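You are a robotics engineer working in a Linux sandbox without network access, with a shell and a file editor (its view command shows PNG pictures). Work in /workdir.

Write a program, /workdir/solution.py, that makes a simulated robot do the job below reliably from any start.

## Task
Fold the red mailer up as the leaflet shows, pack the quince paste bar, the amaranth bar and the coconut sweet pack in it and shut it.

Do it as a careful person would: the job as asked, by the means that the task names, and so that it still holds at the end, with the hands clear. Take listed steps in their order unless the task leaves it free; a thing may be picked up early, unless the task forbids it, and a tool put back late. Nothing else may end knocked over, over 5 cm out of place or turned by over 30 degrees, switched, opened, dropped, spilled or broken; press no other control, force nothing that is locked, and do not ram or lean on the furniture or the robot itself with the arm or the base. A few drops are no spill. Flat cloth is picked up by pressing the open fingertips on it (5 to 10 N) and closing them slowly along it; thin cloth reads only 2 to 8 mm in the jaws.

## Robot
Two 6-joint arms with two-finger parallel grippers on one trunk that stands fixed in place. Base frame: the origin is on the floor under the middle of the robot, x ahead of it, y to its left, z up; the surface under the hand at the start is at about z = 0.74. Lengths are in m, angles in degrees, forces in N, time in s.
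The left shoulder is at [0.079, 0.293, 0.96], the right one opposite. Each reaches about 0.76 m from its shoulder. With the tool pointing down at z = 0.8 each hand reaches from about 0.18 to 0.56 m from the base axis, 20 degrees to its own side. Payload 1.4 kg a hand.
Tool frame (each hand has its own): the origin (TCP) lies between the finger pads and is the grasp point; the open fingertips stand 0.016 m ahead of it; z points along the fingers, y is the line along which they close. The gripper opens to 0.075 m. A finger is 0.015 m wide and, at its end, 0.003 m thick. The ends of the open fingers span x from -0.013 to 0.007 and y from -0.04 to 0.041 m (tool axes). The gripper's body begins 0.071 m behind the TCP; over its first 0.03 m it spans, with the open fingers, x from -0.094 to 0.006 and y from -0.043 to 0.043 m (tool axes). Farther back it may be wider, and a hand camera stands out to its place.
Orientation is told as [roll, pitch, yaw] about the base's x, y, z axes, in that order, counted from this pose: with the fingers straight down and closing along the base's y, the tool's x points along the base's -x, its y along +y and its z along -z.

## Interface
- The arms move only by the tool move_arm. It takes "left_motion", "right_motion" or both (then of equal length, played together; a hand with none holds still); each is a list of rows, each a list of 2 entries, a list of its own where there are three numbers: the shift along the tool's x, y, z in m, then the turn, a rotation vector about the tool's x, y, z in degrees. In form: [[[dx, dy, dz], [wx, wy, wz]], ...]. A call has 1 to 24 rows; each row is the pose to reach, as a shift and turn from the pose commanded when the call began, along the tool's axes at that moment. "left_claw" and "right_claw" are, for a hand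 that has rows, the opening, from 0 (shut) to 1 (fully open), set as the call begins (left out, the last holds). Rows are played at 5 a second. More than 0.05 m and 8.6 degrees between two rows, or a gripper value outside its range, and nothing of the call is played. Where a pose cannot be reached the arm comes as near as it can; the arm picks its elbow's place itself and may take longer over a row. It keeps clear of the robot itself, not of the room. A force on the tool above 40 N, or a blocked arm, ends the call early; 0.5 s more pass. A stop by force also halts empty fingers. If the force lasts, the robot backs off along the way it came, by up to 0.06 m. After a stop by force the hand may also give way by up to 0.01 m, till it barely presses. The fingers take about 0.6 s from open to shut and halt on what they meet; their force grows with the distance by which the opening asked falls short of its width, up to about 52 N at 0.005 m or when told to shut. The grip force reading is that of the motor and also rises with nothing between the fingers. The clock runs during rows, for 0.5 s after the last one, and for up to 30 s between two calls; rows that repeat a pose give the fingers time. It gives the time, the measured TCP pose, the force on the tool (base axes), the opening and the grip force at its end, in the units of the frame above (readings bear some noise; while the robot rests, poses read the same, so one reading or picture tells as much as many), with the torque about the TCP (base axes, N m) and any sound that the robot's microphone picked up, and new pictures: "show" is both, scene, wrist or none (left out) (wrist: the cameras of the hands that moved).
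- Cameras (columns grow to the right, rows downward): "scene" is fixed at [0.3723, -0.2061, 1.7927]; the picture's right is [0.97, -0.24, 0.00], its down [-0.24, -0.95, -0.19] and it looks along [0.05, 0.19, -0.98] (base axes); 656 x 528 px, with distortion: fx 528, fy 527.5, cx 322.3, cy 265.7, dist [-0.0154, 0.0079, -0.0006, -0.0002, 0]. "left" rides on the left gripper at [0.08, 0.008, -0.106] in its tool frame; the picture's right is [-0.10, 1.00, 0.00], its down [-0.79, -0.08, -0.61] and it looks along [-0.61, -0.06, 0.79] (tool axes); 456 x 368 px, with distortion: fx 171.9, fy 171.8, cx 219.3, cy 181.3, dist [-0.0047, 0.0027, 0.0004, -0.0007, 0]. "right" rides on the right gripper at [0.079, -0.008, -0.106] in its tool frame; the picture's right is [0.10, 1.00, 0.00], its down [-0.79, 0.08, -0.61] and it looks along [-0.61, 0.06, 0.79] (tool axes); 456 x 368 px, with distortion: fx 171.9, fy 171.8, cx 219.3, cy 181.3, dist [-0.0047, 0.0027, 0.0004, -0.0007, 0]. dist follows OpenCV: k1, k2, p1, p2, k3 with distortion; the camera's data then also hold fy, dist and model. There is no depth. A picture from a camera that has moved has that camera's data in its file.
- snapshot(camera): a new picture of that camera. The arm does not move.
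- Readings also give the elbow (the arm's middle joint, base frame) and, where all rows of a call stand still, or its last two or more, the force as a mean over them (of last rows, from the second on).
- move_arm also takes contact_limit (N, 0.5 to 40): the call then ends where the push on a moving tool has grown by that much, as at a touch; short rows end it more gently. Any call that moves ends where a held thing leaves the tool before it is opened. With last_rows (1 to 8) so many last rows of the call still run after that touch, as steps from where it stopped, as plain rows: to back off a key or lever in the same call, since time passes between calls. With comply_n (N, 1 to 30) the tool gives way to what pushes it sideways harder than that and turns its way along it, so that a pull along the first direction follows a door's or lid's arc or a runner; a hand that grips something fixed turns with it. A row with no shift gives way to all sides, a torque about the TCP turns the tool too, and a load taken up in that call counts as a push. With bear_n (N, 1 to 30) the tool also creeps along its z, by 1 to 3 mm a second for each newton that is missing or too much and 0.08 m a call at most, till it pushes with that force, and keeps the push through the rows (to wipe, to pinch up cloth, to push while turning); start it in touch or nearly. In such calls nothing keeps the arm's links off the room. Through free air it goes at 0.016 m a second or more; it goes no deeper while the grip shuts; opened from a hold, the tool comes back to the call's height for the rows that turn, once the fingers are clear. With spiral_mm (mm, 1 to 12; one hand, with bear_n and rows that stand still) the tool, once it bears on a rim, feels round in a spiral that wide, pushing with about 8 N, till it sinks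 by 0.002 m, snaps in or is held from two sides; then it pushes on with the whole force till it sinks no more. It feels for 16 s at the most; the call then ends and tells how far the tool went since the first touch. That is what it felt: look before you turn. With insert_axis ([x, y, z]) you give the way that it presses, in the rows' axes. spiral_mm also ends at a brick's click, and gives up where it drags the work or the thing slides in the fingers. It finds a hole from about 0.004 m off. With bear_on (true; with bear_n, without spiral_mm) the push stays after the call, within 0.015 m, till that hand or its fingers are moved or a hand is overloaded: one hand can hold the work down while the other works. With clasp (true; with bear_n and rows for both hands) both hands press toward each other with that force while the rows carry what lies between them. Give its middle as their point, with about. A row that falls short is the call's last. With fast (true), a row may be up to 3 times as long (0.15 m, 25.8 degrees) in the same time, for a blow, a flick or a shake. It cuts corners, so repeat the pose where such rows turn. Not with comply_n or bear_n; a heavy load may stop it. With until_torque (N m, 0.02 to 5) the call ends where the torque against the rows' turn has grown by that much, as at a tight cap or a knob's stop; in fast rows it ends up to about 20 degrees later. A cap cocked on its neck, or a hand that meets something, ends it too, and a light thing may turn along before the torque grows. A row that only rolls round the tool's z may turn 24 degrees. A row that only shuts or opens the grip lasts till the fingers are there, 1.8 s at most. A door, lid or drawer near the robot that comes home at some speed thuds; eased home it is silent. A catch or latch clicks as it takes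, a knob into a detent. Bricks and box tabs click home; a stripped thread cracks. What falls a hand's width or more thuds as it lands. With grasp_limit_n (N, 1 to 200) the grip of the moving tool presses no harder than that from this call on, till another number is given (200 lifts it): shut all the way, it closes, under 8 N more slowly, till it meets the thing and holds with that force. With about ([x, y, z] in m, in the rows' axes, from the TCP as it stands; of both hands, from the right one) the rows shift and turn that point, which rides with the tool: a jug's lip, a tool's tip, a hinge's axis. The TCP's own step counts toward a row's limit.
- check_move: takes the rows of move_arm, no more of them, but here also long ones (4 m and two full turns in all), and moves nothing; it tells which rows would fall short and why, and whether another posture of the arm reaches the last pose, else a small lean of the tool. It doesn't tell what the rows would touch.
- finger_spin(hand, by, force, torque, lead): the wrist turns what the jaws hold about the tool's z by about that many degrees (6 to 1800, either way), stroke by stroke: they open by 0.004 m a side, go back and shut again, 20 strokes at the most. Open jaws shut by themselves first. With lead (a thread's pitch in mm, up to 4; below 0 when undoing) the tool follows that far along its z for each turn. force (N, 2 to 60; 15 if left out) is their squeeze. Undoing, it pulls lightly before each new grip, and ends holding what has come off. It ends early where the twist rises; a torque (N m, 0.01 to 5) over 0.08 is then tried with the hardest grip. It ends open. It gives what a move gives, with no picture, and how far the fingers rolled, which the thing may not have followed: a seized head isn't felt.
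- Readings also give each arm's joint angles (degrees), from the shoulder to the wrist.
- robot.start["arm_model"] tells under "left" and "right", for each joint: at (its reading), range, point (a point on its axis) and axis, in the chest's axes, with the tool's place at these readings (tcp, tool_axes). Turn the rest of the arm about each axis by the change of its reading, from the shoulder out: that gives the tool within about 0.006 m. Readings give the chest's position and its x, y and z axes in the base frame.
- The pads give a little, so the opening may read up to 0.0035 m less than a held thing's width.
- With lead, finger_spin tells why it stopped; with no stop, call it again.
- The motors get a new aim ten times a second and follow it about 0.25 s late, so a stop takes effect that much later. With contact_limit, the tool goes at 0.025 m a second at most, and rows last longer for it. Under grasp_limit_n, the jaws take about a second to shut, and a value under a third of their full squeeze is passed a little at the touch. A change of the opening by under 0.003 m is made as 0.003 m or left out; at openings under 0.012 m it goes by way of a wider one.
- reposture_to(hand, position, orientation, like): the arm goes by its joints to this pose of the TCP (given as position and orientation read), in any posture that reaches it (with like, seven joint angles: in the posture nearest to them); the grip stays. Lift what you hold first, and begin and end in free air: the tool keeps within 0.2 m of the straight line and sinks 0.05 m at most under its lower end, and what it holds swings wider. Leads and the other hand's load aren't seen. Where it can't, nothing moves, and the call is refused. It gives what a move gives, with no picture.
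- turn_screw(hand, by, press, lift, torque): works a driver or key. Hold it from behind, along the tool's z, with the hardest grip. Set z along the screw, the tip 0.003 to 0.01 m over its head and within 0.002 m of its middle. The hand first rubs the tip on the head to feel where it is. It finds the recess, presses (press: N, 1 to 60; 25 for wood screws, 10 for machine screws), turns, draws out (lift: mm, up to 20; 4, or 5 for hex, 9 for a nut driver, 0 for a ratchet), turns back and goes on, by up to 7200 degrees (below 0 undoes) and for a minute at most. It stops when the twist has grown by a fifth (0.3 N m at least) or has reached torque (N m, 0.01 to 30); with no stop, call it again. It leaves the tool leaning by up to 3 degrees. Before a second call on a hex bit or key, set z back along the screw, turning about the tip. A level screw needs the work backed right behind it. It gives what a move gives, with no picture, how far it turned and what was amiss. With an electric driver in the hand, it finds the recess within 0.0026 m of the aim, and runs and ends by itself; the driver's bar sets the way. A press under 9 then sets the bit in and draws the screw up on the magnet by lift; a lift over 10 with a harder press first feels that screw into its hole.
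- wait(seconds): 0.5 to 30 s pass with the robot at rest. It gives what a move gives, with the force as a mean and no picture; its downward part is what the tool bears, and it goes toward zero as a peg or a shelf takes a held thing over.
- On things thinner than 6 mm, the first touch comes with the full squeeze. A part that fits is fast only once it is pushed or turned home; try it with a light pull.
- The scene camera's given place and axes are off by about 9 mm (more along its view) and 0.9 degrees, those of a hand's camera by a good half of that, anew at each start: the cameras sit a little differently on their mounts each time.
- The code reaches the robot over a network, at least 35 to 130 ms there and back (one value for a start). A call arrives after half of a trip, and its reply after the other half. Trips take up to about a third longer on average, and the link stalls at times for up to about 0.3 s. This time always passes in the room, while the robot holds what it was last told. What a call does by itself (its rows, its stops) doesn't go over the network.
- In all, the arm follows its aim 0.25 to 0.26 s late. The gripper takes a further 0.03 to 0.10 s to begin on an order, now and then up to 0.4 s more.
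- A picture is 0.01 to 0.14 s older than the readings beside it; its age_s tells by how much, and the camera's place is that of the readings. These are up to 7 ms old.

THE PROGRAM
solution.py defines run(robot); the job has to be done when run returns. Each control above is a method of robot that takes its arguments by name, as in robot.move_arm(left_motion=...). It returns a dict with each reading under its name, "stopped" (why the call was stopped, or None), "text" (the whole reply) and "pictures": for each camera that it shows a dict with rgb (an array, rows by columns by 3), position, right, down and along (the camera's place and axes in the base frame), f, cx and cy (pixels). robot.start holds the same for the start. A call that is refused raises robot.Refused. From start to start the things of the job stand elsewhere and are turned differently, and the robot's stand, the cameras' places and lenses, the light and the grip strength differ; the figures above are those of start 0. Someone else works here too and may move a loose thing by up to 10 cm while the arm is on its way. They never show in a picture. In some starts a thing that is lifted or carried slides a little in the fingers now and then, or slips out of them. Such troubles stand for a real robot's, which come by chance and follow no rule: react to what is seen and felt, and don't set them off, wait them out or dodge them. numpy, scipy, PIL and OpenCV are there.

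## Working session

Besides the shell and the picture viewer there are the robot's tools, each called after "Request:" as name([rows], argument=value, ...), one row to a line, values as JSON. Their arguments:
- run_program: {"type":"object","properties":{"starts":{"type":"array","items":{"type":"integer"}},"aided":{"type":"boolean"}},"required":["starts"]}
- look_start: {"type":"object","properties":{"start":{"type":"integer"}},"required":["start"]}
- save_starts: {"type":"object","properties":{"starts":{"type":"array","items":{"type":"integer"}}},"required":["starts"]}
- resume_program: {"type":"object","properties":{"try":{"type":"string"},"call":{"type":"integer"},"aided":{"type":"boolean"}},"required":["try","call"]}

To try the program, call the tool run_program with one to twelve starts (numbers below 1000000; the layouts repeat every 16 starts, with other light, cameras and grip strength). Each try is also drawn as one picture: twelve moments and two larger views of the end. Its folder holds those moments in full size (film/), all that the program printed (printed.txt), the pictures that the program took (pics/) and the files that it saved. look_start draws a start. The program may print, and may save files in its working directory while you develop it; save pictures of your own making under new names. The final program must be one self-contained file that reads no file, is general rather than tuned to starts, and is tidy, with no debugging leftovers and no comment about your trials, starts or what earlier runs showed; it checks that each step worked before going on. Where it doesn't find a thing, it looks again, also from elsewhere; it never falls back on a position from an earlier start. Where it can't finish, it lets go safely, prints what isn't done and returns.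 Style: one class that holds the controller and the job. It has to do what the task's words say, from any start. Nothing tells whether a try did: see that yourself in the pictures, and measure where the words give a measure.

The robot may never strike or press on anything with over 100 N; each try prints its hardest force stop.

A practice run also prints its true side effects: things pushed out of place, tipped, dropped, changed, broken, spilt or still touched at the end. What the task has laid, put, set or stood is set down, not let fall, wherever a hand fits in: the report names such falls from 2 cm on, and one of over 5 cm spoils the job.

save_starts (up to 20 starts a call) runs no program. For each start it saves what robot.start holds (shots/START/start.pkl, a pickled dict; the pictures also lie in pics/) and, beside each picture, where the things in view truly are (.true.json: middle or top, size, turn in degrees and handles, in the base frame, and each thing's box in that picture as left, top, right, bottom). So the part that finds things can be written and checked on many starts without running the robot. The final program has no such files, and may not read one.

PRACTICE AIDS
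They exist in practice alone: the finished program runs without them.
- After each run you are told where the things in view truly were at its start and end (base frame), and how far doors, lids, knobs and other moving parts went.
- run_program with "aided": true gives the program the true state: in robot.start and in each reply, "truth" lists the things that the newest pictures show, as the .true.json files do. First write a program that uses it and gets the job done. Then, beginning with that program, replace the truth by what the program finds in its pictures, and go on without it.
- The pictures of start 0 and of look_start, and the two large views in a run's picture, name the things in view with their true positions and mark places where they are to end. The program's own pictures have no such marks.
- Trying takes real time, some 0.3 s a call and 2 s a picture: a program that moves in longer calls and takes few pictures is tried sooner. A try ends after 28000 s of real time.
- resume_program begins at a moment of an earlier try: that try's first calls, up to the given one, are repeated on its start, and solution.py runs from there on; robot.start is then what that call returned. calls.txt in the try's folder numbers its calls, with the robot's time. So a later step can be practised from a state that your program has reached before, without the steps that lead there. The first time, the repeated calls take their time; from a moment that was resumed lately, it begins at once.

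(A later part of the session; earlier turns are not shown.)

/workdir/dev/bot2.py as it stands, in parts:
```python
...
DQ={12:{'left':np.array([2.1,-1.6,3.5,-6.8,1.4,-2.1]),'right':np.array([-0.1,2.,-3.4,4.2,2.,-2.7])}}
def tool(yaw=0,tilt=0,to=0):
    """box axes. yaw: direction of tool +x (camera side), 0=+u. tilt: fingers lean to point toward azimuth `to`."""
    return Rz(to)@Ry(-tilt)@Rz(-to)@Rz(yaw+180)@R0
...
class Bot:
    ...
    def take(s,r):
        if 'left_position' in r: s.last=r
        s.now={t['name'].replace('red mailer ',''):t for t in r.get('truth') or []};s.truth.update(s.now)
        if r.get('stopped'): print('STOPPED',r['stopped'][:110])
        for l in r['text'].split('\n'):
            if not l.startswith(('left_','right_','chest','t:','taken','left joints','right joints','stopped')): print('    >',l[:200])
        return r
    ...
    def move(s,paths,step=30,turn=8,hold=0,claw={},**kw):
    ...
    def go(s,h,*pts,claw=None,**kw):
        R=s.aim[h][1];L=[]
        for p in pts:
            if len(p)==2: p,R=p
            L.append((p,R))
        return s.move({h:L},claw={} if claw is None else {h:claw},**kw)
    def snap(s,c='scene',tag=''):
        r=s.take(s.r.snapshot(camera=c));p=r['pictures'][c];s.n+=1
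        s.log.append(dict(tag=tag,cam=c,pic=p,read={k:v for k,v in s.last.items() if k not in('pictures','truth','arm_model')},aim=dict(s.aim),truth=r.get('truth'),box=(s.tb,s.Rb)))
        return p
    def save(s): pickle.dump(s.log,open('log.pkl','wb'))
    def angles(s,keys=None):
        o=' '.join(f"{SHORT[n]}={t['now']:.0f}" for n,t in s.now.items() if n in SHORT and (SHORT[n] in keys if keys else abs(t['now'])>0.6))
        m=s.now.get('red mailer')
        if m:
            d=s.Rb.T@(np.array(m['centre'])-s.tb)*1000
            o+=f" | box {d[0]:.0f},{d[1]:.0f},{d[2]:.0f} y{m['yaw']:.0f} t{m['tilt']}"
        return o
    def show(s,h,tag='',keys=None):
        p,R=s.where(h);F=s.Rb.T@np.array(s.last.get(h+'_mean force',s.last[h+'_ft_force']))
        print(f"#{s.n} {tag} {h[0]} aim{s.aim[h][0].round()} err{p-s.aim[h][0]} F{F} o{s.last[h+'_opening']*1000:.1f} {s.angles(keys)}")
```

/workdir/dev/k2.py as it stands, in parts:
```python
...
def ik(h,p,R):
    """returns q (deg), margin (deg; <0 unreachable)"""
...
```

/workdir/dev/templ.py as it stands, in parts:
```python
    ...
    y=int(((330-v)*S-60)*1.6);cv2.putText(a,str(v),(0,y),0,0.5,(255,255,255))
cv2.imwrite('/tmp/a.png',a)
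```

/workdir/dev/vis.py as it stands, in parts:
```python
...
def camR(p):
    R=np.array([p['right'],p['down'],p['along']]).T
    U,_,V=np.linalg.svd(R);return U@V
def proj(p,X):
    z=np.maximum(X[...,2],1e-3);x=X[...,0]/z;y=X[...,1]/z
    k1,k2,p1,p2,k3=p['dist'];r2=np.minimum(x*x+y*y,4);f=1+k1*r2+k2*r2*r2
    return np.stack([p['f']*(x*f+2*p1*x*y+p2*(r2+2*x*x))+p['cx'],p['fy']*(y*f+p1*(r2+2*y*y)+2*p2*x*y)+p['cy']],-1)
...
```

Request:
run_program(starts=[12], aided=true)

```text
start 12: the program ran to its end; ended at 59 s after 34 calls; force stops 0; side effects: sweets box is still touched; picture: runs/008_start12/film.png
truly, at the start (base frame, m): red mailer middle [0.386, 0.015, 0.741], turned -84.0 degrees; quince paste bar middle [0.333, 0.281, 0.75], turned -149.0 degrees; red mailer inside top [0.39, 0.016, 0.743], turned -84.0 degrees; amaranth bar middle [0.581, 0.278, 0.749], turned 22.0 degrees; coconut sweet pack middle [0.531, -0.208, 0.749], turned -17.0 degrees; red mailer right front ear middle [0.314, -0.115, 0.741], turned to -0.0 degrees (shut 90.0, open 0.0); red mailer right outer wall middle [0.401, -0.112, 0.741], turned to -0.0 degrees (shut 90.0, open 0.0); red mailer right wall top middle [0.404, -0.144, 0.741], turned to 0.0 degrees (shut 90.0, open 0.0); red mailer right inner wall middle [0.408, -0.175, 0.741], turned to 0.0 degrees (shut 90.0, open 0.0); red mailer front wall middle [0.299, 0.005, 0.741], turned to 0.0 degrees (shut 90.0, open 0.0); red mailer right back ear middle [0.486, -0.096, 0.741], turned to 0.0 degrees (shut 90.0, open 0.0); red mailer left front ear middle [0.287, 0.126, 0.741], turned to -0.0 degrees (shut 90.0, open 0.0); red mailer left inner wall middle [0.365, 0.206, 0.741], turned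 to 0.0 degrees (shut 90.0, open 0.0); red mailer left wall top middle [0.369, 0.174, 0.741], turned to 0.0 degrees (shut 90.0, open 0.0); red mailer left outer wall middle [0.372, 0.142, 0.741], turned to -0.0 degrees (shut 90.0, open 0.0); red mailer back wall middle [0.474, 0.025, 0.741], turned to -0.0 degrees (shut 90.0, open 0.0)
truly, at the end (base frame, m): red mailer middle [0.387, 0.017, 0.741], turned -83.0 degrees; quince paste bar middle [0.334, 0.285, 0.75], turned -148.0 degrees; red mailer inside top [0.391, 0.018, 0.743], turned -83.0 degrees; amaranth bar middle [0.581, 0.278, 0.749], turned 22.0 degrees; coconut sweet pack middle [0.531, -0.208, 0.749], turned -17.0 degrees; red mailer left outer wall middle [0.371, 0.144, 0.742], turned to 0.1 degrees (shut 90.0, open 0.0); red mailer left back ear middle [0.458, 0.148, 0.742], turned to 0.0 degrees (shut 90.0, open 0.0); red mailer back wall middle [0.475, 0.028, 0.741], turned to 0.0 degrees (shut 90.0, open 0.0); red mailer left wall top middle [0.367, 0.176, 0.742], turned to 0.1 degrees (shut 90.0, open 0.0); red mailer front wall middle [0.3, 0.006, 0.742], turned to 0.1 degrees (shut 90.0, open 0.0); red mailer right front ear middle [0.317, -0.114, 0.742], turned to 0.0 degrees (shut 90.0, open 0.0); red mailer left front ear middle [0.286, 0.126, 0.742], turned to 0.0 degrees (shut 90.0, open 0.0); red mailer left inner wall middle [0.363, 0.207, 0.742], turned to 0.1 degrees (shut 90.0, open 0.0); red mailer right outer wall middle [0.404, -0.109, 0.742], turned to 0.0 degrees (shut 90.0, open 0.0); red mailer left lid wing middle [0.548, 0.147, 0.742], turned to 0.0 degrees (shut 90.0, open 0.0); red mailer lid middle [0.56, 0.039, 0.742], turned to -0.0 degrees (shut 90.0, open 0.0)
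truly, parts that move: red mailer right front ear turns from 90 (shut) to 0 (open) degrees: -0 at the start, -0 to -0 on the way, 0 at the end; red mailer right outer wall turns from 90 (shut) to 0 (open) degrees: -0 at the start, -0 to 0.2 on the way, 0 at the end; red mailer right wall top turns from 90 (shut) to 0 (open) degrees: 0 at the start, 0 to 0.2 on the way, 0 at the end; red mailer right inner wall turns from 90 (shut) to 0 (open) degrees: 0 at the start, 0 to 0.2 on the way, -0 at the end; red mailer front wall turns from 90 (shut) to 0 (open) degrees: 0 at the start, 0 to 0.1 on the way, 0.1 at the end; red mailer right back ear turns from 90 (shut) to 0 (open) degrees: 0 at the start, 0 to 0.1 on the way, 0 at the end; red mailer left front ear turns from 90 (shut) to 0 (open) degrees: -0 at the start, -0 to -0 on the way, 0 at the end; red mailer left inner wall turns from 90 (shut) to 0 (open) degrees: 0 at the start, 0 to 0.1 on the way, 0.1 at the end
#7 inner60 r aim[194.   0.  31.] err[ 6.8 -1.6  2. ] F[11.   1.2  7.3] o74.5 ri=0 ro=0 | box -4,-1,1 y-84 t0
#8 inner60 r aim[194.   0.  42.] err[ 6.2 -1.1 -6.7] F[ 6.2 -0.6 -0.1] o74.8 ri=-0 ro=0 | box -4,-1,1 y-84 t0
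   after ri=-0 ro=0 | box -4,-1,1 y-84 t0
#12 bear45 r aim[116.  83.  26.] err[ 5.8 -1.   1.1] F[ 5.9 -4.2  5.6] o74.8 rbe=0 B=0 | box -4,1,1 y-83 t0
#13 bear45 r aim[116.  83.  37.] err[ 1.7 -0.2 -3. ] F[ 0.4 -1.  -1.2] o74.8 rbe=-0 B=0 | box -4,1,1 y-83 t0
   after B=0 rbe=0 | box -4,1,1 y-83 t0
#17 fear25 r aim[109. -83.  15.] err[13.7 -1.  -0.2] F[ 9.3  0.1 16.5] o74.8 rfe=-0 F=0 | box -3,1,1 y-83 t0
#18 fear25 r aim[109. -83.  26.] err[ 2.1  0.2 -1.7] F[-0.5  1.1 -1.4] o74.8 rfe=-0 F=0 | box -3,1,1 y-83 t0
   after rfe=-0 F=0 | box -3,1,1 y-83 t0
#22 front0 r aim[ 50. -72.  -1.] err[  3.  -16.7   5.7] F[-0.1 -8.1 13.4] o74.0 F=0 rfe=0 | box -3,1,1 y-83 t0
#23 front0 r aim[ 50. -72.  10.] err[-1.  -1.4 -0.9] F[ 1.9 -2.6  1.4] o74.8 F=0 rfe=0 | box -3,1,1 y-83 t0
#27 front12 r aim[ 50. -73.   7.] err[  2.6 -16.5  -0.6] F[-0.2 -6.4  8.3] o75.1 F=0 rfe=0 | box -2,1,1 y-83 t0
#28 front12 r aim[ 50. -73.  18.] err[-0.7 -0.9 -1.2] F[-0.9  1.4 -1.3] o74.8 F=0 rfe=0 | box -2,1,1 y-83 t0
#32 front25 r aim[ 50. -76.  15.] err[  3.1 -16.2   0. ] F[ -1.2 -11.8  22.5] o74.8 F=0 rfe=0 | box -2,1,1 y-83 t0
#33 front25 r aim[ 50. -76.  26.] err[-0.3 -2.1 -1.2] F[-0.6  0.1 -2.3] o74.8 F=0 rfe=0 | box -2,1,1 y-83 t0
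```

```bash
cd /workdir
cat > solution.py <<'E'
import sys
sys.path.insert(0,'/workdir/dev')
from bot2 import *
def run(robot):
    x,y,a=pickle.load(open('/workdir/dev/poses.pkl','rb'))[12]
    b=Bot(robot,DQ[12],(x,y,np.degrees(a)))
    b.move({'left':[((-300,-60,200),tool(-90))],'right':[((320,-60,200),tool(-90))]},claw={'left':0,'right':0})
    b.snap()
    b.go('left',((-50,20,40),tool(-110,30,0)))
    b.go('left',(-50,20,5),(-50,20,-4),step=8,hold=2)
    h='right'
    K=['F'];U=50
    b.go(h,((U,-126,60),tool(0,10,90)))
    b.go(h,(U,-126,8));b.go(h,(U,-126,-2),step=3,hold=1);b.show(h,'touch',K)
    for z in (3,2,1,0):
        b.go(h,(U,-126,10));b.go(h,(U,-126,z),step=3,hold=1);b.show(h,'z',K)
        b.go(h,(U,-118,z),step=3,hold=1);b.show(h,'',K)
        b.go(h,(U,-110,z),step=3,hold=1);b.show(h,'',K)
        b.go(h,(U,-110,z+10),step=2,hold=1);b.show(h,'',K)
        if b.now['front wall']['now']>3: break
    else: return
    for t in (20,30,40):
        b.go(h,(U,-59-52*np.cos(np.radians(t)),56*np.sin(np.radians(t))),step=4)
    b.show(h,t,K)
    b.go(h,((U,-85,35),tool(0)),step=8,hold=1);print('push',b.angles(K))
    b.go(h,(U,-125,25),step=15,hold=1);print(' rel',b.angles(K))
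    for v in (-62,-45,-30,-20):
        b.go(h,(U,v,35 if v<-40 else 28),step=8,hold=1);b.show(h,'push',K)
        b.go(h,(U,-125,30),step=15,hold=1);print(' rel',b.angles(K))
    b.snap()
    for i in range(2):
        b.take(robot.wait(seconds=8));print(b.angles(K))
    b.save()
E
```

```text
(no output)
```

Request:
run_program(starts=[12], aided=true)

```text
start 12: the program ran to its end; ended at 41 s after 27 calls; force stops 0; side effects: sweets box is still touched; picture: runs/009_start12/film.png
truly, at the start (base frame, m): red mailer middle [0.386, 0.015, 0.741], turned -84.0 degrees; quince paste bar middle [0.333, 0.281, 0.75], turned -149.0 degrees; red mailer inside top [0.39, 0.016, 0.743], turned -84.0 degrees; amaranth bar middle [0.581, 0.278, 0.749], turned 22.0 degrees; coconut sweet pack middle [0.531, -0.208, 0.749], turned -17.0 degrees; red mailer right front ear middle [0.314, -0.115, 0.741], turned to -0.0 degrees (shut 90.0, open 0.0); red mailer right outer wall middle [0.401, -0.112, 0.741], turned to -0.0 degrees (shut 90.0, open 0.0); red mailer right wall top middle [0.404, -0.144, 0.741], turned to 0.0 degrees (shut 90.0, open 0.0); red mailer right inner wall middle [0.408, -0.175, 0.741], turned to 0.0 degrees (shut 90.0, open 0.0); red mailer front wall middle [0.299, 0.005, 0.741], turned to 0.0 degrees (shut 90.0, open 0.0); red mailer right back ear middle [0.486, -0.096, 0.741], turned to 0.0 degrees (shut 90.0, open 0.0); red mailer left front ear middle [0.287, 0.126, 0.741], turned to -0.0 degrees (shut 90.0, open 0.0); red mailer left inner wall middle [0.365, 0.206, 0.741], turned to 0.0 degrees (shut 90.0, open 0.0); red mailer left wall top middle [0.369, 0.174, 0.741], turned to 0.0 degrees (shut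 90.0, open 0.0); red mailer left outer wall middle [0.372, 0.142, 0.741], turned to -0.0 degrees (shut 90.0, open 0.0); red mailer back wall middle [0.474, 0.025, 0.741], turned to -0.0 degrees (shut 90.0, open 0.0)
truly, at the end (base frame, m): red mailer middle [0.389, 0.013, 0.741], turned -83.0 degrees; quince paste bar middle [0.333, 0.281, 0.75], turned -149.0 degrees; red mailer inside top [0.393, 0.014, 0.743], turned -83.0 degrees; amaranth bar middle [0.581, 0.278, 0.749], turned 22.0 degrees; coconut sweet pack middle [0.531, -0.208, 0.749], turned -17.0 degrees; red mailer front wall middle [0.302, 0.002, 0.742], turned to 0.1 degrees (shut 90.0, open 0.0); red mailer left outer wall middle [0.372, 0.139, 0.741], turned to 0.0 degrees (shut 90.0, open 0.0); red mailer right front ear middle [0.318, -0.118, 0.742], turned to 0.0 degrees (shut 90.0, open 0.0); red mailer left back ear middle [0.459, 0.144, 0.742], turned to 0.0 degrees (shut 90.0, open 0.0); red mailer back wall middle [0.476, 0.025, 0.741], turned to 0.0 degrees (shut 90.0, open 0.0); red mailer left wall top middle [0.368, 0.172, 0.742], turned to -0.0 degrees (shut 90.0, open 0.0); red mailer left front ear middle [0.287, 0.122, 0.742], turned to 0.0 degrees (shut 90.0, open 0.0); red mailer left inner wall middle [0.364, 0.203, 0.742], turned to -0.0 degrees (shut 90.0, open 0.0); red mailer right outer wall middle [0.405, -0.113, 0.741], turned to 0.0 degrees (shut 90.0, open 0.0); red mailer right wall top middle [0.409, -0.145, 0.742], turned to -0.0 degrees (shut 90.0, open 0.0); red mailer left lid wing middle [0.549, 0.143, 0.741], turned to 0.0 degrees (shut 90.0, open 0.0)
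truly, parts that move: red mailer right front ear turns from 90 (shut) to 0 (open) degrees: -0 at the start, -0 to -0 on the way, 0 at the end; red mailer right outer wall turns from 90 (shut) to 0 (open) degrees: -0 at the start, -0 to -0 on the way, 0 at the end; red mailer right wall top turns from 90 (shut) to 0 (open) degrees: 0 at the start, 0 to 0 on the way, -0 at the end; red mailer right inner wall turns from 90 (shut) to 0 (open) degrees: 0 at the start, 0 to 0 on the way, 0 at the end; red mailer front wall turns from 90 (shut) to 0 (open) degrees: 0 at the start, 0 to 0.1 on the way, 0.1 at the end; red mailer right back ear turns from 90 (shut) to 0 (open) degrees: 0 at the start, 0 to 0 on the way, 0 at the end; red mailer left front ear turns from 90 (shut) to 0 (open) degrees: -0 at the start, -0 to -0 on the way, 0 at the end; red mailer left inner wall turns from 90 (shut) to 0 (open) degrees: 0 at the start, 0 to 0 on the way, -0 at the end
#7 touch r aim[  50. -126.   -2.] err[-0.5 -0.7  3.2] F[-0.8 -0.   6.4] o0.0 F=0 | box 1,1,1 y-84 t0
#9 z r aim[  50. -126.    3.] err[-0.4 -0.1  0.7] F[ 0.6 -0.2  0.2] o0.0 F=0 | box 1,1,1 y-84 t0
#10  r aim[  50. -118.    3.] err[-0.2  0.3  1.2] F[ 1.7 -1.1  1.1] o0.0 F=0 | box 1,1,1 y-84 t0
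#11  r aim[  50. -110.    3.] err[ 1.8 -4.6  0.2] F[ 1.2 -2.4  0. ] o0.0 F=0 | box 1,2,1 y-83 t0
#12  r aim[  50. -110.   13.] err[-0.8 -1.7 -1.2] F[ 0.2 -0.2 -1.7] o0.0 F=0 | box 1,2,1 y-83 t0
#14 z r aim[  50. -126.    2.] err[-0.5 -0.7  0.8] F[ 1.3 -0.4  0.7] o0.0 F=0 | box 1,2,1 y-83 t0
#15  r aim[  50. -118.    2.] err[-0.5 -0.6  0.7] F[ 1.3 -0.8 -0.3] o0.0 F=0 | box 1,2,1 y-83 t0
#16  r aim[  50. -110.    2.] err[ 1.6 -4.2 -0. ] F[ 1.5 -2.5  1. ] o0.0 F=0 | box 2,2,1 y-83 t0
#17  r aim[  50. -110.   12.] err[-0.8 -1.5 -1.4] F[-1.1  0.2 -0.5] o0.0 F=0 | box 2,2,1 y-83 t0
#19 z r aim[  50. -126.    1.] err[ 0.4 -0.   0.8] F[-0.1  0.1  0.1] o0.0 F=0 | box 2,2,1 y-83 t0
#20  r aim[  50. -118.    1.] err[-0.7 -0.6  1.3] F[ 0.6 -1.1  1.7] o0.0 F=0 | box 2,2,1 y-83 t0
#21  r aim[  50. -110.    1.] err[ 0.9 -4.   0.3] F[ 2.  -4.7  5.1] o0.0 F=0 | box 2,3,1 y-83 t0
#22  r aim[  50. -110.   11.] err[-0.6 -1.2 -1.7] F[-0.3 -0.3 -1.7] o0.0 F=0 | box 2,3,1 y-83 t0
#24 z r aim[  50. -126.    0.] err[-0.2 -0.8  1.7] F[ 1.5 -0.6  3.3] o0.0 F=0 | box 2,3,1 y-83 t0
#25  r aim[  50. -118.    0.] err[ 1.1 -4.1  1.2] F[ 1.  -3.   4.8] o0.0 F=0 | box 2,3,1 y-83 t0
#26  r aim[  50. -110.    0.] err[ 1.9 -8.1  1.3] F[ 1.5 -5.1  5.9] o0.0 F=0 | box 2,3,1 y-83 t0
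#27  r aim[  50. -110.   10.] err[-0.6 -1.6 -0.5] F[-3.   0.9 -1.4] o0.0 F=0 | box 2,3,1 y-83 t0
```

```bash
cd /workdir; cat > solution.py <<'E'
import sys
sys.path.insert(0,'/workdir/dev')
from bot2 import *
def run(robot):
    x,y,a=pickle.load(open('/workdir/dev/poses.pkl','rb'))[12]
    b=Bot(robot,DQ[12],(x,y,np.degrees(a)))
    b.move({'left':[((-300,-60,200),tool(-90))],'right':[((320,-60,200),tool(-90))]},claw={'left':0,'right':0})
    b.snap()
    b.go('left',((-50,0,40),tool(-110,30,0)))
    b.go('left',(-50,0,5),(-50,0,-9),step=8,hold=2)
    h='right'
    def lift(e,K,zs):
        e=np.array(e+(0,),float);n=np.array([1.,0,0]);Z=np.array([0,0,1.])
        b.go(h,(e+12*n+60*Z,tool(-90,10,180)),e+12*n+8*Z)
        b.go(h,e+12*n,e-8*n,step=4,hold=1);b.show(h,'',K)
        for z in zs:
            b.go(h,e-8*n+z*Z,step=2,hold=1);b.show(h,'',K)
    K=['ro','rt','ri']
    lift((219.5,0),K,(6,15))
    for u,z in ((204,40),(170,60),(150,40),(125,40),(100,40),(80,40)):
        b.go(h,(u,0,z),step=6,hold=1);b.show(h,'push',K)
        if u<160: b.go(h,(230,0,30),step=15,hold=1);print(' rel',b.angles(K))
    b.take(robot.wait(seconds=10));print(b.angles(K))
    b.snap();b.go(h,(230,0,80))
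    K=['F','rfe']
    lift((150,-83),K,(6,15))
    for u,z in ((130,30),(115,35),(95,35),(75,30),(65,25)):
        b.go(h,(u,-83,z),step=6,hold=1);b.show(h,'push',K)
        if u<120: b.go(h,(170,-83,25),step=15,hold=1);print(' rel',b.angles(K))
    b.snap()
    b.save()
E
```

```text
(no output)
```

Request:
run_program(starts=[12], aided=true)

```text
start 12: the program ran to its end; ended at 89 s after 36 calls; force stops 0; side effects: sweets box is still touched; picture: runs/010_start12/film.png
truly, at the start (base frame, m): red mailer middle [0.386, 0.015, 0.741], turned -84.0 degrees; quince paste bar middle [0.333, 0.281, 0.75], turned -149.0 degrees; red mailer inside top [0.39, 0.016, 0.743], turned -84.0 degrees; amaranth bar middle [0.581, 0.278, 0.749], turned 22.0 degrees; coconut sweet pack middle [0.531, -0.208, 0.749], turned -17.0 degrees; red mailer right front ear middle [0.314, -0.115, 0.741], turned to -0.0 degrees (shut 90.0, open 0.0); red mailer right outer wall middle [0.401, -0.112, 0.741], turned to -0.0 degrees (shut 90.0, open 0.0); red mailer right wall top middle [0.404, -0.144, 0.741], turned to 0.0 degrees (shut 90.0, open 0.0); red mailer right inner wall middle [0.408, -0.175, 0.741], turned to 0.0 degrees (shut 90.0, open 0.0); red mailer front wall middle [0.299, 0.005, 0.741], turned to 0.0 degrees (shut 90.0, open 0.0); red mailer right back ear middle [0.486, -0.096, 0.741], turned to 0.0 degrees (shut 90.0, open 0.0); red mailer left front ear middle [0.287, 0.126, 0.741], turned to -0.0 degrees (shut 90.0, open 0.0); red mailer left inner wall middle [0.365, 0.206, 0.741], turned to 0.0 degrees (shut 90.0, open 0.0); red mailer left wall top middle [0.369, 0.174, 0.741], turned to 0.0 degrees (shut 90.0, open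 0.0); red mailer left outer wall middle [0.372, 0.142, 0.741], turned to -0.0 degrees (shut 90.0, open 0.0); red mailer back wall middle [0.474, 0.025, 0.741], turned to -0.0 degrees (shut 90.0, open 0.0)
truly, at the end (base frame, m): red mailer middle [0.386, 0.01, 0.741], turned -84.0 degrees; quince paste bar middle [0.333, 0.281, 0.75], turned -149.0 degrees; red mailer inside top [0.39, 0.011, 0.743], turned -84.0 degrees; amaranth bar middle [0.581, 0.278, 0.749], turned 22.0 degrees; coconut sweet pack middle [0.531, -0.208, 0.749], turned -17.0 degrees; red mailer right front ear middle [0.313, -0.119, 0.745], turned to 7.2 degrees (shut 90.0, open 0.0); red mailer left outer wall middle [0.373, 0.137, 0.742], turned to 0.0 degrees (shut 90.0, open 0.0); red mailer right wall top middle [0.403, -0.149, 0.742], turned to 0.1 degrees (shut 90.0, open 0.0); red mailer right inner wall middle [0.406, -0.18, 0.742], turned to -0.7 degrees (shut 90.0, open 0.0); red mailer left wall top middle [0.369, 0.169, 0.742], turned to -0.0 degrees (shut 90.0, open 0.0); red mailer right outer wall middle [0.399, -0.117, 0.742], turned to 0.4 degrees (shut 90.0, open 0.0); red mailer left front ear middle [0.287, 0.121, 0.742], turned to 0.0 degrees (shut 90.0, open 0.0); red mailer left back ear middle [0.459, 0.14, 0.742], turned to 0.0 degrees (shut 90.0, open 0.0); red mailer front wall middle [0.299, 0.001, 0.741], turned to 0.0 degrees (shut 90.0, open 0.0); red mailer back wall middle [0.474, 0.02, 0.741], turned to 0.0 degrees (shut 90.0, open 0.0); red mailer left inner wall middle [0.366, 0.201, 0.742], turned to -0.0 degrees (shut 90.0, open 0.0)
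truly, parts that move: red mailer right front ear turns from 90 (shut) to 0 (open) degrees: -0 at the start, -0 to 26.2 on the way, 7.2 at the end; red mailer right outer wall turns from 90 (shut) to 0 (open) degrees: -0 at the start, -0 to 7.9 on the way, 0.4 at the end; red mailer right wall top turns from 90 (shut) to 0 (open) degrees: 0 at the start, -0.1 to 10.4 on the way, 0.1 at the end; red mailer right inner wall turns from 90 (shut) to 0 (open) degrees: 0 at the start, -0.8 to 9.8 on the way, -0.7 at the end; red mailer front wall turns from 90 (shut) to 0 (open) degrees: 0 at the start, 0 to 0.1 on the way, 0 at the end; red mailer right back ear turns from 90 (shut) to 0 (open) degrees: 0 at the start, 0 to 0.1 on the way, 0.1 at the end; red mailer left front ear turns from 90 (shut) to 0 (open) degrees: -0 at the start, -0 to -0 on the way, 0 at the end; red mailer left inner wall turns from 90 (shut) to 0 (open) degrees: 0 at the start, 0 to 0 on the way, -0 at the end
#6  r aim[212.   0.   0.] err[15.  -0.8  0.2] F[6.6 1.5 5.7] o0.0 ri=-0 rt=-0 ro=0 | box 2,1,1 y-84 t0
#7  r aim[212.   0.   6.] err[15.2 -0.7 -3. ] F[ 4.9  1.3 -1.9] o0.0 ri=0 rt=0 ro=1 | box 2,1,1 y-84 t0
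#8  r aim[212.   0.  15.] err[14.8 -0.5 -2.8] F[ 5.   0.7 -1.6] o0.0 ri=2 rt=2 ro=3 | box 2,1,1 y-84 t0
#9 push r aim[204.   0.  40.] err[15.3 -0.4 -1.7] F[ 6.1  2.8 -0.3] o0.0 ri=10 rt=10 ro=8 | box 2,1,1 y-84 t0
#10 push r aim[170.   0.  60.] err[ 1.7  0.2 -1.4] F[ 0.5  0.3 -0.9] o0.0 rt=-0 ri=-1 ro=0 | box 3,1,1 y-84 t0
#11 push r aim[150.   0.  40.] err[ 0.6 -0.1  1.2] F[-0.2 -1.   1.2] o0.0 rt=-0 ro=0 ri=-1 | box 3,1,1 y-84 t0
 rel ri=-1 rt=-0 ro=0 | box 3,1,1 y-84 t0
#13 push r aim[125.   0.  40.] err[-0.3  0.8  1.2] F[-0.6  1.8 -1.1] o0.0 ro=0 rt=-0 ri=-1 | box 3,1,1 y-84 t0
 rel ri=-1 rt=-0 ro=0 | box 3,1,1 y-84 t0
#15 push r aim[100.   0.  40.] err[0.1 0.7 0.7] F[ 1.  -1.6 -0.7] o0.0 ro=0 rt=-0 ri=-1 | box 3,1,1 y-84 t0
 rel ri=-1 rt=-0 ro=0 | box 3,1,1 y-84 t0
#18 push r aim[80.  0. 40.] err[-0.1 -0.5  0.4] F[ 1.  -1.3  0.8] o0.0 ro=0 rt=-0 ri=-1 | box 3,1,1 y-84 t0
 rel ri=-1 rt=-0 ro=0 | box 4,1,1 y-84 t0
ri=-1 rt=-0 ro=0 | box 4,1,1 y-84 t0
#23  r aim[142. -83.   0.] err[13.7 -1.7  0.3] F[ 7.2 -0.6  8.6] o0.0 rfe=-0 F=0 | box 4,1,1 y-84 t0
#24  r aim[142. -83.   6.] err[13.2 -1.6 -2.2] F[ 6.4  0.6 -1.9] o0.0 rfe=2 F=0 | box 4,1,1 y-84 t0
#25  r aim[142. -83.  15.] err[12.6 -1.5 -2.4] F[ 4.4 -3.5  0.5] o0.0 rfe=12 F=0 | box 4,-0,1 y-84 t0
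#26 push r aim[130. -83.  30.] err[18.5 -3.2 -2.5] F[7.1 0.8 1.2] o0.0 rfe=26 F=0 | box 4,-0,1 y-84 t0
#27 push r aim[115. -83.  35.] err[ 0.7  0.1 -0.2] F[ 0.5 -0.6  2.4] o0.0 rfe=7 F=0 | box 4,-0,1 y-84 t0
 rel rfe=7 F=0 | box 4,-0,1 y-84 t0
#29 push r aim[ 95. -83.  35.] err[-0.6  0.2  0.7] F[ 1.4 -1.4  0.8] o0.0 rfe=7 F=0 | box 4,-0,1 y-84 t0
 rel rfe=7 F=0 | box 4,-0,1 y-84 t0
#31 push r aim[ 75. -83.  30.] err[-0.8 -0.3 -0.1] F[ 0.6 -0.4  0.4] o0.0 rfe=7 F=0 | box 5,-1,1 y-84 t0
 rel rfe=7 F=0 | box 5,-1,1 y-84 t0
#33 push r aim[ 65. -83.  25.] err[-0.3  0.3  0.9] F[ 1.5 -2.6  0.9] o0.0 rfe=7 F=0 | box 5,-1,1 y-84 t0
 rel rfe=7 F=0 | box 5,-1,1 y-84 t0
```

```bash
cd /workdir; cat > solution.py <<'E'
import sys
sys.path.insert(0,'/workdir/dev')
from bot2 import *
def run(robot):
    b=Bot(robot,DQ[12],(0.386,0.0105,-83.6))
    b.snap()
    h='right';K=['F','rfe']
    R=tool(-90,45,180)
    b.go(h,(170,-83,25),((165,-83,10),R),(165,-83,1.5),(138,-83,1.5),step=8,hold=1);b.show(h,'under',K)
    b.go(h,(130,-83,20),((120,-83,25),tool(-90,10,180)),step=6,hold=1);b.show(h,'push',K)
    b.go(h,(170,-83,12),step=15,hold=1);print(' rel',b.angles(K))
    for u,z in ((108,25),(97,30),(80,30),(68,25),(58,20)):
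        b.go(h,(150,-83,10),(u,-83,z),step=10,hold=1);b.show(h,'push',K)
        b.go(h,(170,-83,20),step=15,hold=1);print(' rel',b.angles(K))
    for i in range(2):
        b.take(robot.wait(seconds=8));print(b.angles(K))
    b.snap()
    b.save()
E
```

```text
(no output)
```

Request:
resume_program(try="010_start12", call=35, aided=true)

```text
start 12: the program ran to its end; ended at 139 s after 17 calls; force stops 0; side effects: sweets box is still touched; picture: runs/011_start12/film.png
truly, at the start (base frame, m): red mailer middle [0.386, 0.015, 0.741], turned -84.0 degrees; quince paste bar middle [0.333, 0.281, 0.75], turned -149.0 degrees; red mailer inside top [0.39, 0.016, 0.743], turned -84.0 degrees; amaranth bar middle [0.581, 0.278, 0.749], turned 22.0 degrees; coconut sweet pack middle [0.531, -0.208, 0.749], turned -17.0 degrees; red mailer right front ear middle [0.314, -0.115, 0.741], turned to -0.0 degrees (shut 90.0, open 0.0); red mailer right outer wall middle [0.401, -0.112, 0.741], turned to -0.0 degrees (shut 90.0, open 0.0); red mailer right wall top middle [0.404, -0.144, 0.741], turned to 0.0 degrees (shut 90.0, open 0.0); red mailer right inner wall middle [0.408, -0.175, 0.741], turned to 0.0 degrees (shut 90.0, open 0.0); red mailer front wall middle [0.299, 0.005, 0.741], turned to 0.0 degrees (shut 90.0, open 0.0); red mailer right back ear middle [0.486, -0.096, 0.741], turned to 0.0 degrees (shut 90.0, open 0.0); red mailer left front ear middle [0.287, 0.126, 0.741], turned to -0.0 degrees (shut 90.0, open 0.0); red mailer left inner wall middle [0.365, 0.206, 0.741], turned to 0.0 degrees (shut 90.0, open 0.0); red mailer left wall top middle [0.369, 0.174, 0.741], turned to 0.0 degrees (shut 90.0, open 0.0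); red mailer left outer wall middle [0.372, 0.142, 0.741], turned to -0.0 degrees (shut 90.0, open 0.0); red mailer back wall middle [0.474, 0.025, 0.741], turned to -0.0 degrees (shut 90.0, open 0.0)
truly, at the end (base frame, m): red mailer middle [0.377, 0.013, 0.741], turned -92.0 degrees; quince paste bar middle [0.334, 0.282, 0.75], turned -148.0 degrees; red mailer inside top [0.381, 0.012, 0.743], turned -92.0 degrees; amaranth bar middle [0.581, 0.278, 0.749], turned 22.0 degrees; coconut sweet pack middle [0.531, -0.208, 0.749], turned -17.0 degrees; red mailer right inner wall middle [0.369, -0.179, 0.742], turned to -0.3 degrees (shut 90.0, open 0.0); red mailer right wall top middle [0.371, -0.147, 0.742], turned to 0.5 degrees (shut 90.0, open 0.0); red mailer left outer wall middle [0.381, 0.14, 0.742], turned to 0.2 degrees (shut 90.0, open 0.0); red mailer right front ear middle [0.285, -0.105, 0.746], turned to 10.1 degrees (shut 90.0, open 0.0); red mailer right outer wall middle [0.372, -0.115, 0.742], turned to 0.2 degrees (shut 90.0, open 0.0); red mailer left wall top middle [0.383, 0.172, 0.742], turned to -0.0 degrees (shut 90.0, open 0.0); red mailer left front ear middle [0.295, 0.137, 0.742], turned to 0.1 degrees (shut 90.0, open 0.0); red mailer front wall middle [0.289, 0.016, 0.742], turned to 0.1 degrees (shut 90.0, open 0.0); red mailer left back ear middle [0.468, 0.13, 0.742], turned to 0.1 degrees (shut 90.0, open 0.0); red mailer back wall middle [0.465, 0.009, 0.742], turned to 0.0 degrees (shut 90.0, open 0.0); red mailer left inner wall middle [0.384, 0.204, 0.742], turned to -0.0 degrees (shut 90.0, open 0.0)
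truly, parts that move: red mailer right front ear turns from 90 (shut) to 0 (open) degrees: -0 at the start, -0 to 28.7 on the way, 10.1 at the end; red mailer right outer wall turns from 90 (shut) to 0 (open) degrees: -0 at the start, -0 to 7.9 on the way, 0.2 at the end; red mailer right wall top turns from 90 (shut) to 0 (open) degrees: 0 at the start, -0.1 to 10.4 on the way, 0.5 at the end; red mailer right inner wall turns from 90 (shut) to 0 (open) degrees: 0 at the start, -0.8 to 9.8 on the way, -0.3 at the end; red mailer front wall turns from 90 (shut) to 0 (open) degrees: 0 at the start, 0 to 0.2 on the way, 0.1 at the end; red mailer right back ear turns from 90 (shut) to 0 (open) degrees: 0 at the start, 0 to 0.1 on the way, 0.1 at the end; red mailer left front ear turns from 90 (shut) to 0 (open) degrees: -0 at the start, -0 to 0.1 on the way, 0.1 at the end; red mailer left inner wall turns from 90 (shut) to 0 (open) degrees: 0 at the start, 0 to 0 on the way, -0 at the end
#2 under r aim[138. -83.   2.] err[11.5 -0.9 -1.6] F[20.8 -0.6 15.8] o0.0 rfe=7 F=0 | box 0,-0,1 y-84 t0
#3 push r aim[120. -83.  25.] err[21.9 -3.  -2.4] F[ 8.2 -1.4  3.3] o0.0 rfe=29 F=0 | box -1,-1,1 y-85 t0
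 rel rfe=10 F=0 | box -1,-1,1 y-85 t0
#5 push r aim[108. -83.  25.] err[ 29.5 -10.3  -2.4] F[10.  -0.9  3. ] o0.0 rfe=23 F=0 | box -2,-4,1 y-88 t0
 rel rfe=10 F=0 | box -2,-4,1 y-88 t0
#7 push r aim[ 97. -83.  30.] err[ 0.8  0.6 -1.9] F[-0.2  0.2 -1.9] o0.0 rfe=9 F=0 | box -2,-4,1 y-88 t0
 rel rfe=9 F=0 | box -2,-4,1 y-88 t0
#9 push r aim[ 80. -83.  30.] err[-0.5  1.8  0.1] F[ 1.1 -1.8  0.1] o0.0 rfe=9 F=0 | box -2,-4,1 y-88 t0
 rel rfe=9 F=0 | box -2,-4,1 y-88 t0
#11 push r aim[ 68. -83.  25.] err[ 2.2 -0.3 -0.9] F[ 1.3 -1.1  1. ] o0.0 rfe=10 F=0 | box -3,-9,1 y-92 t0
 rel rfe=10 F=0 | box -3,-9,1 y-92 t0
#13 push r aim[ 58. -83.  20.] err[-0.6  0.4 -0.1] F[ 0.7 -1.6  0.2] o0.0 rfe=10 F=0 | box -3,-9,1 y-92 t0
 rel rfe=10 F=0 | box -3,-9,1 y-92 t0
rfe=10 F=0 | box -3,-9,1 y-92 t0
rfe=10 F=0 | box -3,-9,1 y-92 t0
```

```bash
cd /workdir; cat > solution.py <<'E'
import sys
sys.path.insert(0,'/workdir/dev')
from bot2 import *
def run(robot):
    b=Bot(robot,DQ[12],(0.386,0.0105,-83.6))
    b.snap()
    h='right';K=['F','rfe']
    def P(u,z,t):
        R=tool(-90,t,180);return (np.array((u,-83,z))-R[:,1]*37.5*np.sign(R[0,1]),R)
    def A(a,r,t): return P(94.8+r*np.cos(np.radians(a))+2*np.sin(np.radians(a)),1.5+r*np.sin(np.radians(a)),t)
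    b.go(h,(170,-83,45),P(165,15,60),claw=1);b.go(h,P(165,3,60),P(135,3,60),step=8,hold=1);b.show(h,'under',K)
    for a,t in ((30,55),(45,45),(60,35),(75,25),(90,10),(110,-10),(130,-25),(150,-40)):
        b.go(h,A(a-10,38,t+5),A(a,38,t),step=10,hold=1);print(a,'push',b.angles(K))
        b.go(h,A(a-20,38,min(t+15,58)),A(max(a-40,5),38,min(t+30,60)),step=15,hold=1);print(' rel',b.angles(K))
    for i in range(2):
        b.take(robot.wait(seconds=8));print(b.angles(K))
    b.snap()
    b.save()
E
```

```text
(no output)
```

Request:
resume_program(try="010_start12", call=35, aided=true)

```text
start 12: the program ran to its end; ended at 137 s after 22 calls; force stops 0; side effects: sweets box is still touched; sweets box right front ear is still touched; picture: runs/012_start12/film.png
truly, at the start (base frame, m): red mailer middle [0.386, 0.015, 0.741], turned -84.0 degrees; quince paste bar middle [0.333, 0.281, 0.75], turned -149.0 degrees; red mailer inside top [0.39, 0.016, 0.743], turned -84.0 degrees; amaranth bar middle [0.581, 0.278, 0.749], turned 22.0 degrees; coconut sweet pack middle [0.531, -0.208, 0.749], turned -17.0 degrees; red mailer right front ear middle [0.314, -0.115, 0.741], turned to -0.0 degrees (shut 90.0, open 0.0); red mailer right outer wall middle [0.401, -0.112, 0.741], turned to -0.0 degrees (shut 90.0, open 0.0); red mailer right wall top middle [0.404, -0.144, 0.741], turned to 0.0 degrees (shut 90.0, open 0.0); red mailer right inner wall middle [0.408, -0.175, 0.741], turned to 0.0 degrees (shut 90.0, open 0.0); red mailer front wall middle [0.299, 0.005, 0.741], turned to 0.0 degrees (shut 90.0, open 0.0); red mailer right back ear middle [0.486, -0.096, 0.741], turned to 0.0 degrees (shut 90.0, open 0.0); red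 mailer left front ear middle [0.287, 0.126, 0.741], turned to -0.0 degrees (shut 90.0, open 0.0); red mailer left inner wall middle [0.365, 0.206, 0.741], turned to 0.0 degrees (shut 90.0, open 0.0); red mailer left wall top middle [0.369, 0.174, 0.741], turned to 0.0 degrees (shut 90.0, open 0.0); red mailer left outer wall middle [0.372, 0.142, 0.741], turned to -0.0 degrees (shut 90.0, open 0.0); red mailer back wall middle [0.474, 0.025, 0.741], turned to -0.0 degrees (shut 90.0, open 0.0)
truly, at the end (base frame, m): red mailer middle [0.386, 0.009, 0.741], turned -84.0 degrees; quince paste bar middle [0.333, 0.281, 0.75], turned -149.0 degrees; red mailer inside top [0.39, 0.01, 0.743], turned -84.0 degrees; amaranth bar middle [0.581, 0.278, 0.749], turned 22.0 degrees; coconut sweet pack middle [0.531, -0.208, 0.749], turned -17.0 degrees; red mailer right front ear middle [0.31, -0.098, 0.767], turned to 81.7 degrees (shut 90.0, open 0.0); red mailer left outer wall middle [0.373, 0.136, 0.742], turned to 0.0 degrees (shut 90.0, open 0.0); red mailer front wall middle [0.299, 0.0, 0.742], turned to 0.0 degrees (shut 90.0, open 0.0); red mailer left wall top middle [0.369, 0.168, 0.742], turned to -0.0 degrees (shut 90.0, open 0.0); red mailer left front ear middle [0.287, 0.121, 0.742], turned to 0.0 degrees (shut 90.0, open 0.0); red mailer left back ear middle [0.459, 0.139, 0.742], turned to 0.0 degrees (shut 90.0, open 0.0); red mailer back wall middle [0.474, 0.019, 0.741], turned to 0.0 degrees (shut 90.0, open 0.0); red mailer right outer wall middle [0.399, -0.117, 0.742], turned to 0.3 degrees (shut 90.0, open 0.0); red mailer left inner wall middle [0.366, 0.2, 0.742], turned to -0.0 degrees (shut 90.0, open 0.0); red mailer right wall top middle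 [0.403, -0.15, 0.742], turned to 0.1 degrees (shut 90.0, open 0.0); red mailer right inner wall middle [0.406, -0.181, 0.742], turned to -0.6 degrees (shut 90.0, open 0.0)
truly, parts that move: red mailer right front ear turns from 90 (shut) to 0 (open) degrees: -0 at the start, -0 to 121.6 on the way, 81.7 at the end; red mailer right outer wall turns from 90 (shut) to 0 (open) degrees: -0 at the start, -0 to 0.4 on the way, 0.3 at the end; red mailer right wall top turns from 90 (shut) to 0 (open) degrees: 0 at the start, 0 to 0.1 on the way, 0.1 at the end; red mailer right inner wall turns from 90 (shut) to 0 (open) degrees: 0 at the start, -0.7 to 0 on the way, -0.6 at the end; red mailer front wall turns from 90 (shut) to 0 (open) degrees: 0 at the start, 0 to 0.3 on the way, 0 at the end; red mailer right back ear turns from 90 (shut) to 0 (open) degrees: 0 at the start, 0 to 0 on the way, 0 at the end; red mailer left front ear turns from 90 (shut) to 0 (open) degrees: -0 at the start, -0 to -0 on the way, 0 at the end; red mailer left inner wall turns from 90 (shut) to 0 (open) degrees: 0 at the start, 0 to 0 on the way, -0 at the end
#3 under r aim[116. -83.  35.] err[ 1.   0.3 -1.4] F[ 0.8  1.8 -0.6] o74.8 rfe=13 F=0 | box 0,-0,1 y-84 t0
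30 push rfe=32 F=0 | box 0,-0,1 y-84 t0
 rel rfe=17 F=0 | box 0,-0,1 y-84 t0
45 push rfe=45 F=0 | box 0,-0,1 y-84 t0
 rel rfe=19 F=0 | box 0,-0,1 y-84 t0
60 push rfe=56 F=0 | box 0,-0,1 y-84 t0
 rel rfe=27 F=0 | box 0,-0,1 y-84 t0
75 push rfe=69 F=0 | box 0,-0,1 y-84 t0
 rel rfe=39 F=0 | box 0,-0,1 y-84 t0
90 push rfe=82 F=0 | box 0,-0,1 y-84 t0
 rel rfe=51 F=0 | box 0,-0,1 y-84 t0
110 push rfe=104 F=0 | box 0,-0,1 y-84 t0
 rel rfe=68 F=0 | box 0,-0,1 y-84 t0
    > right hand out of reach, approached as far as the arm can: row 6 (row 6: the arm would meet the other arm; short by 0.003 m and 2.0 degrees)
130 push rfe=122 F=0 | box 0,-0,1 y-84 t0
 rel rfe=84 F=0 | box 0,-0,1 y-84 t0
    > right hand out of reach, approached as far as the arm can: row 5 (row 5: the arm would meet the other arm; short by 0.012 m and 8.0 degrees)
150 push rfe=117 F=0 | box 0,-0,1 y-84 t0
 rel rfe=82 F=0 | box 0,-0,1 y-84 t0
rfe=82 F=0 | box 1,-0,1 y-84 t0
rfe=82 F=0 | box 1,-0,1 y-84 t0
```

```bash
cd /workdir
python3 - <<'E'
import sys;sys.path.insert(0,'/workdir/dev')
from bot2 import *
ims=[]
S=0.36
for s in range(16):
    p=pickle.load(open(f'/workdir/shots/{s}/start.pkl','rb'))['pictures']['scene']
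    xs=(1000-np.arange(int(1000*S))/S)/1000; ys=(700-np.arange(int(1300*S))/S)/1000
    Y,X=np.meshgrid(ys,xs)
    uv=proj(p,(np.stack([X,Y,X*0+.74],-1)-p['position'])@camR(p)).astype(np.float32)
    im=cv2.remap(p['rgb'][...,::-1].copy(),uv[...,0],uv[...,1],cv2.INTER_AREA)
    for x in range(0,1000,100):
        for y in range(-600,700,100): cv2.circle(im,(int((700-y)*S),int((1000-x)*S)),2 if x==200 or y==0 else 1,(255,255,0),-1)
    cv2.putText(im,str(s),(5,20),0,.7,(255,255,255),2);ims.append(im)
cv2.imwrite('/tmp/a.png',np.vstack([np.hstack(ims[i*4:i*4+4]) for i in range(4)]))
E
```

```text
(no output)
```

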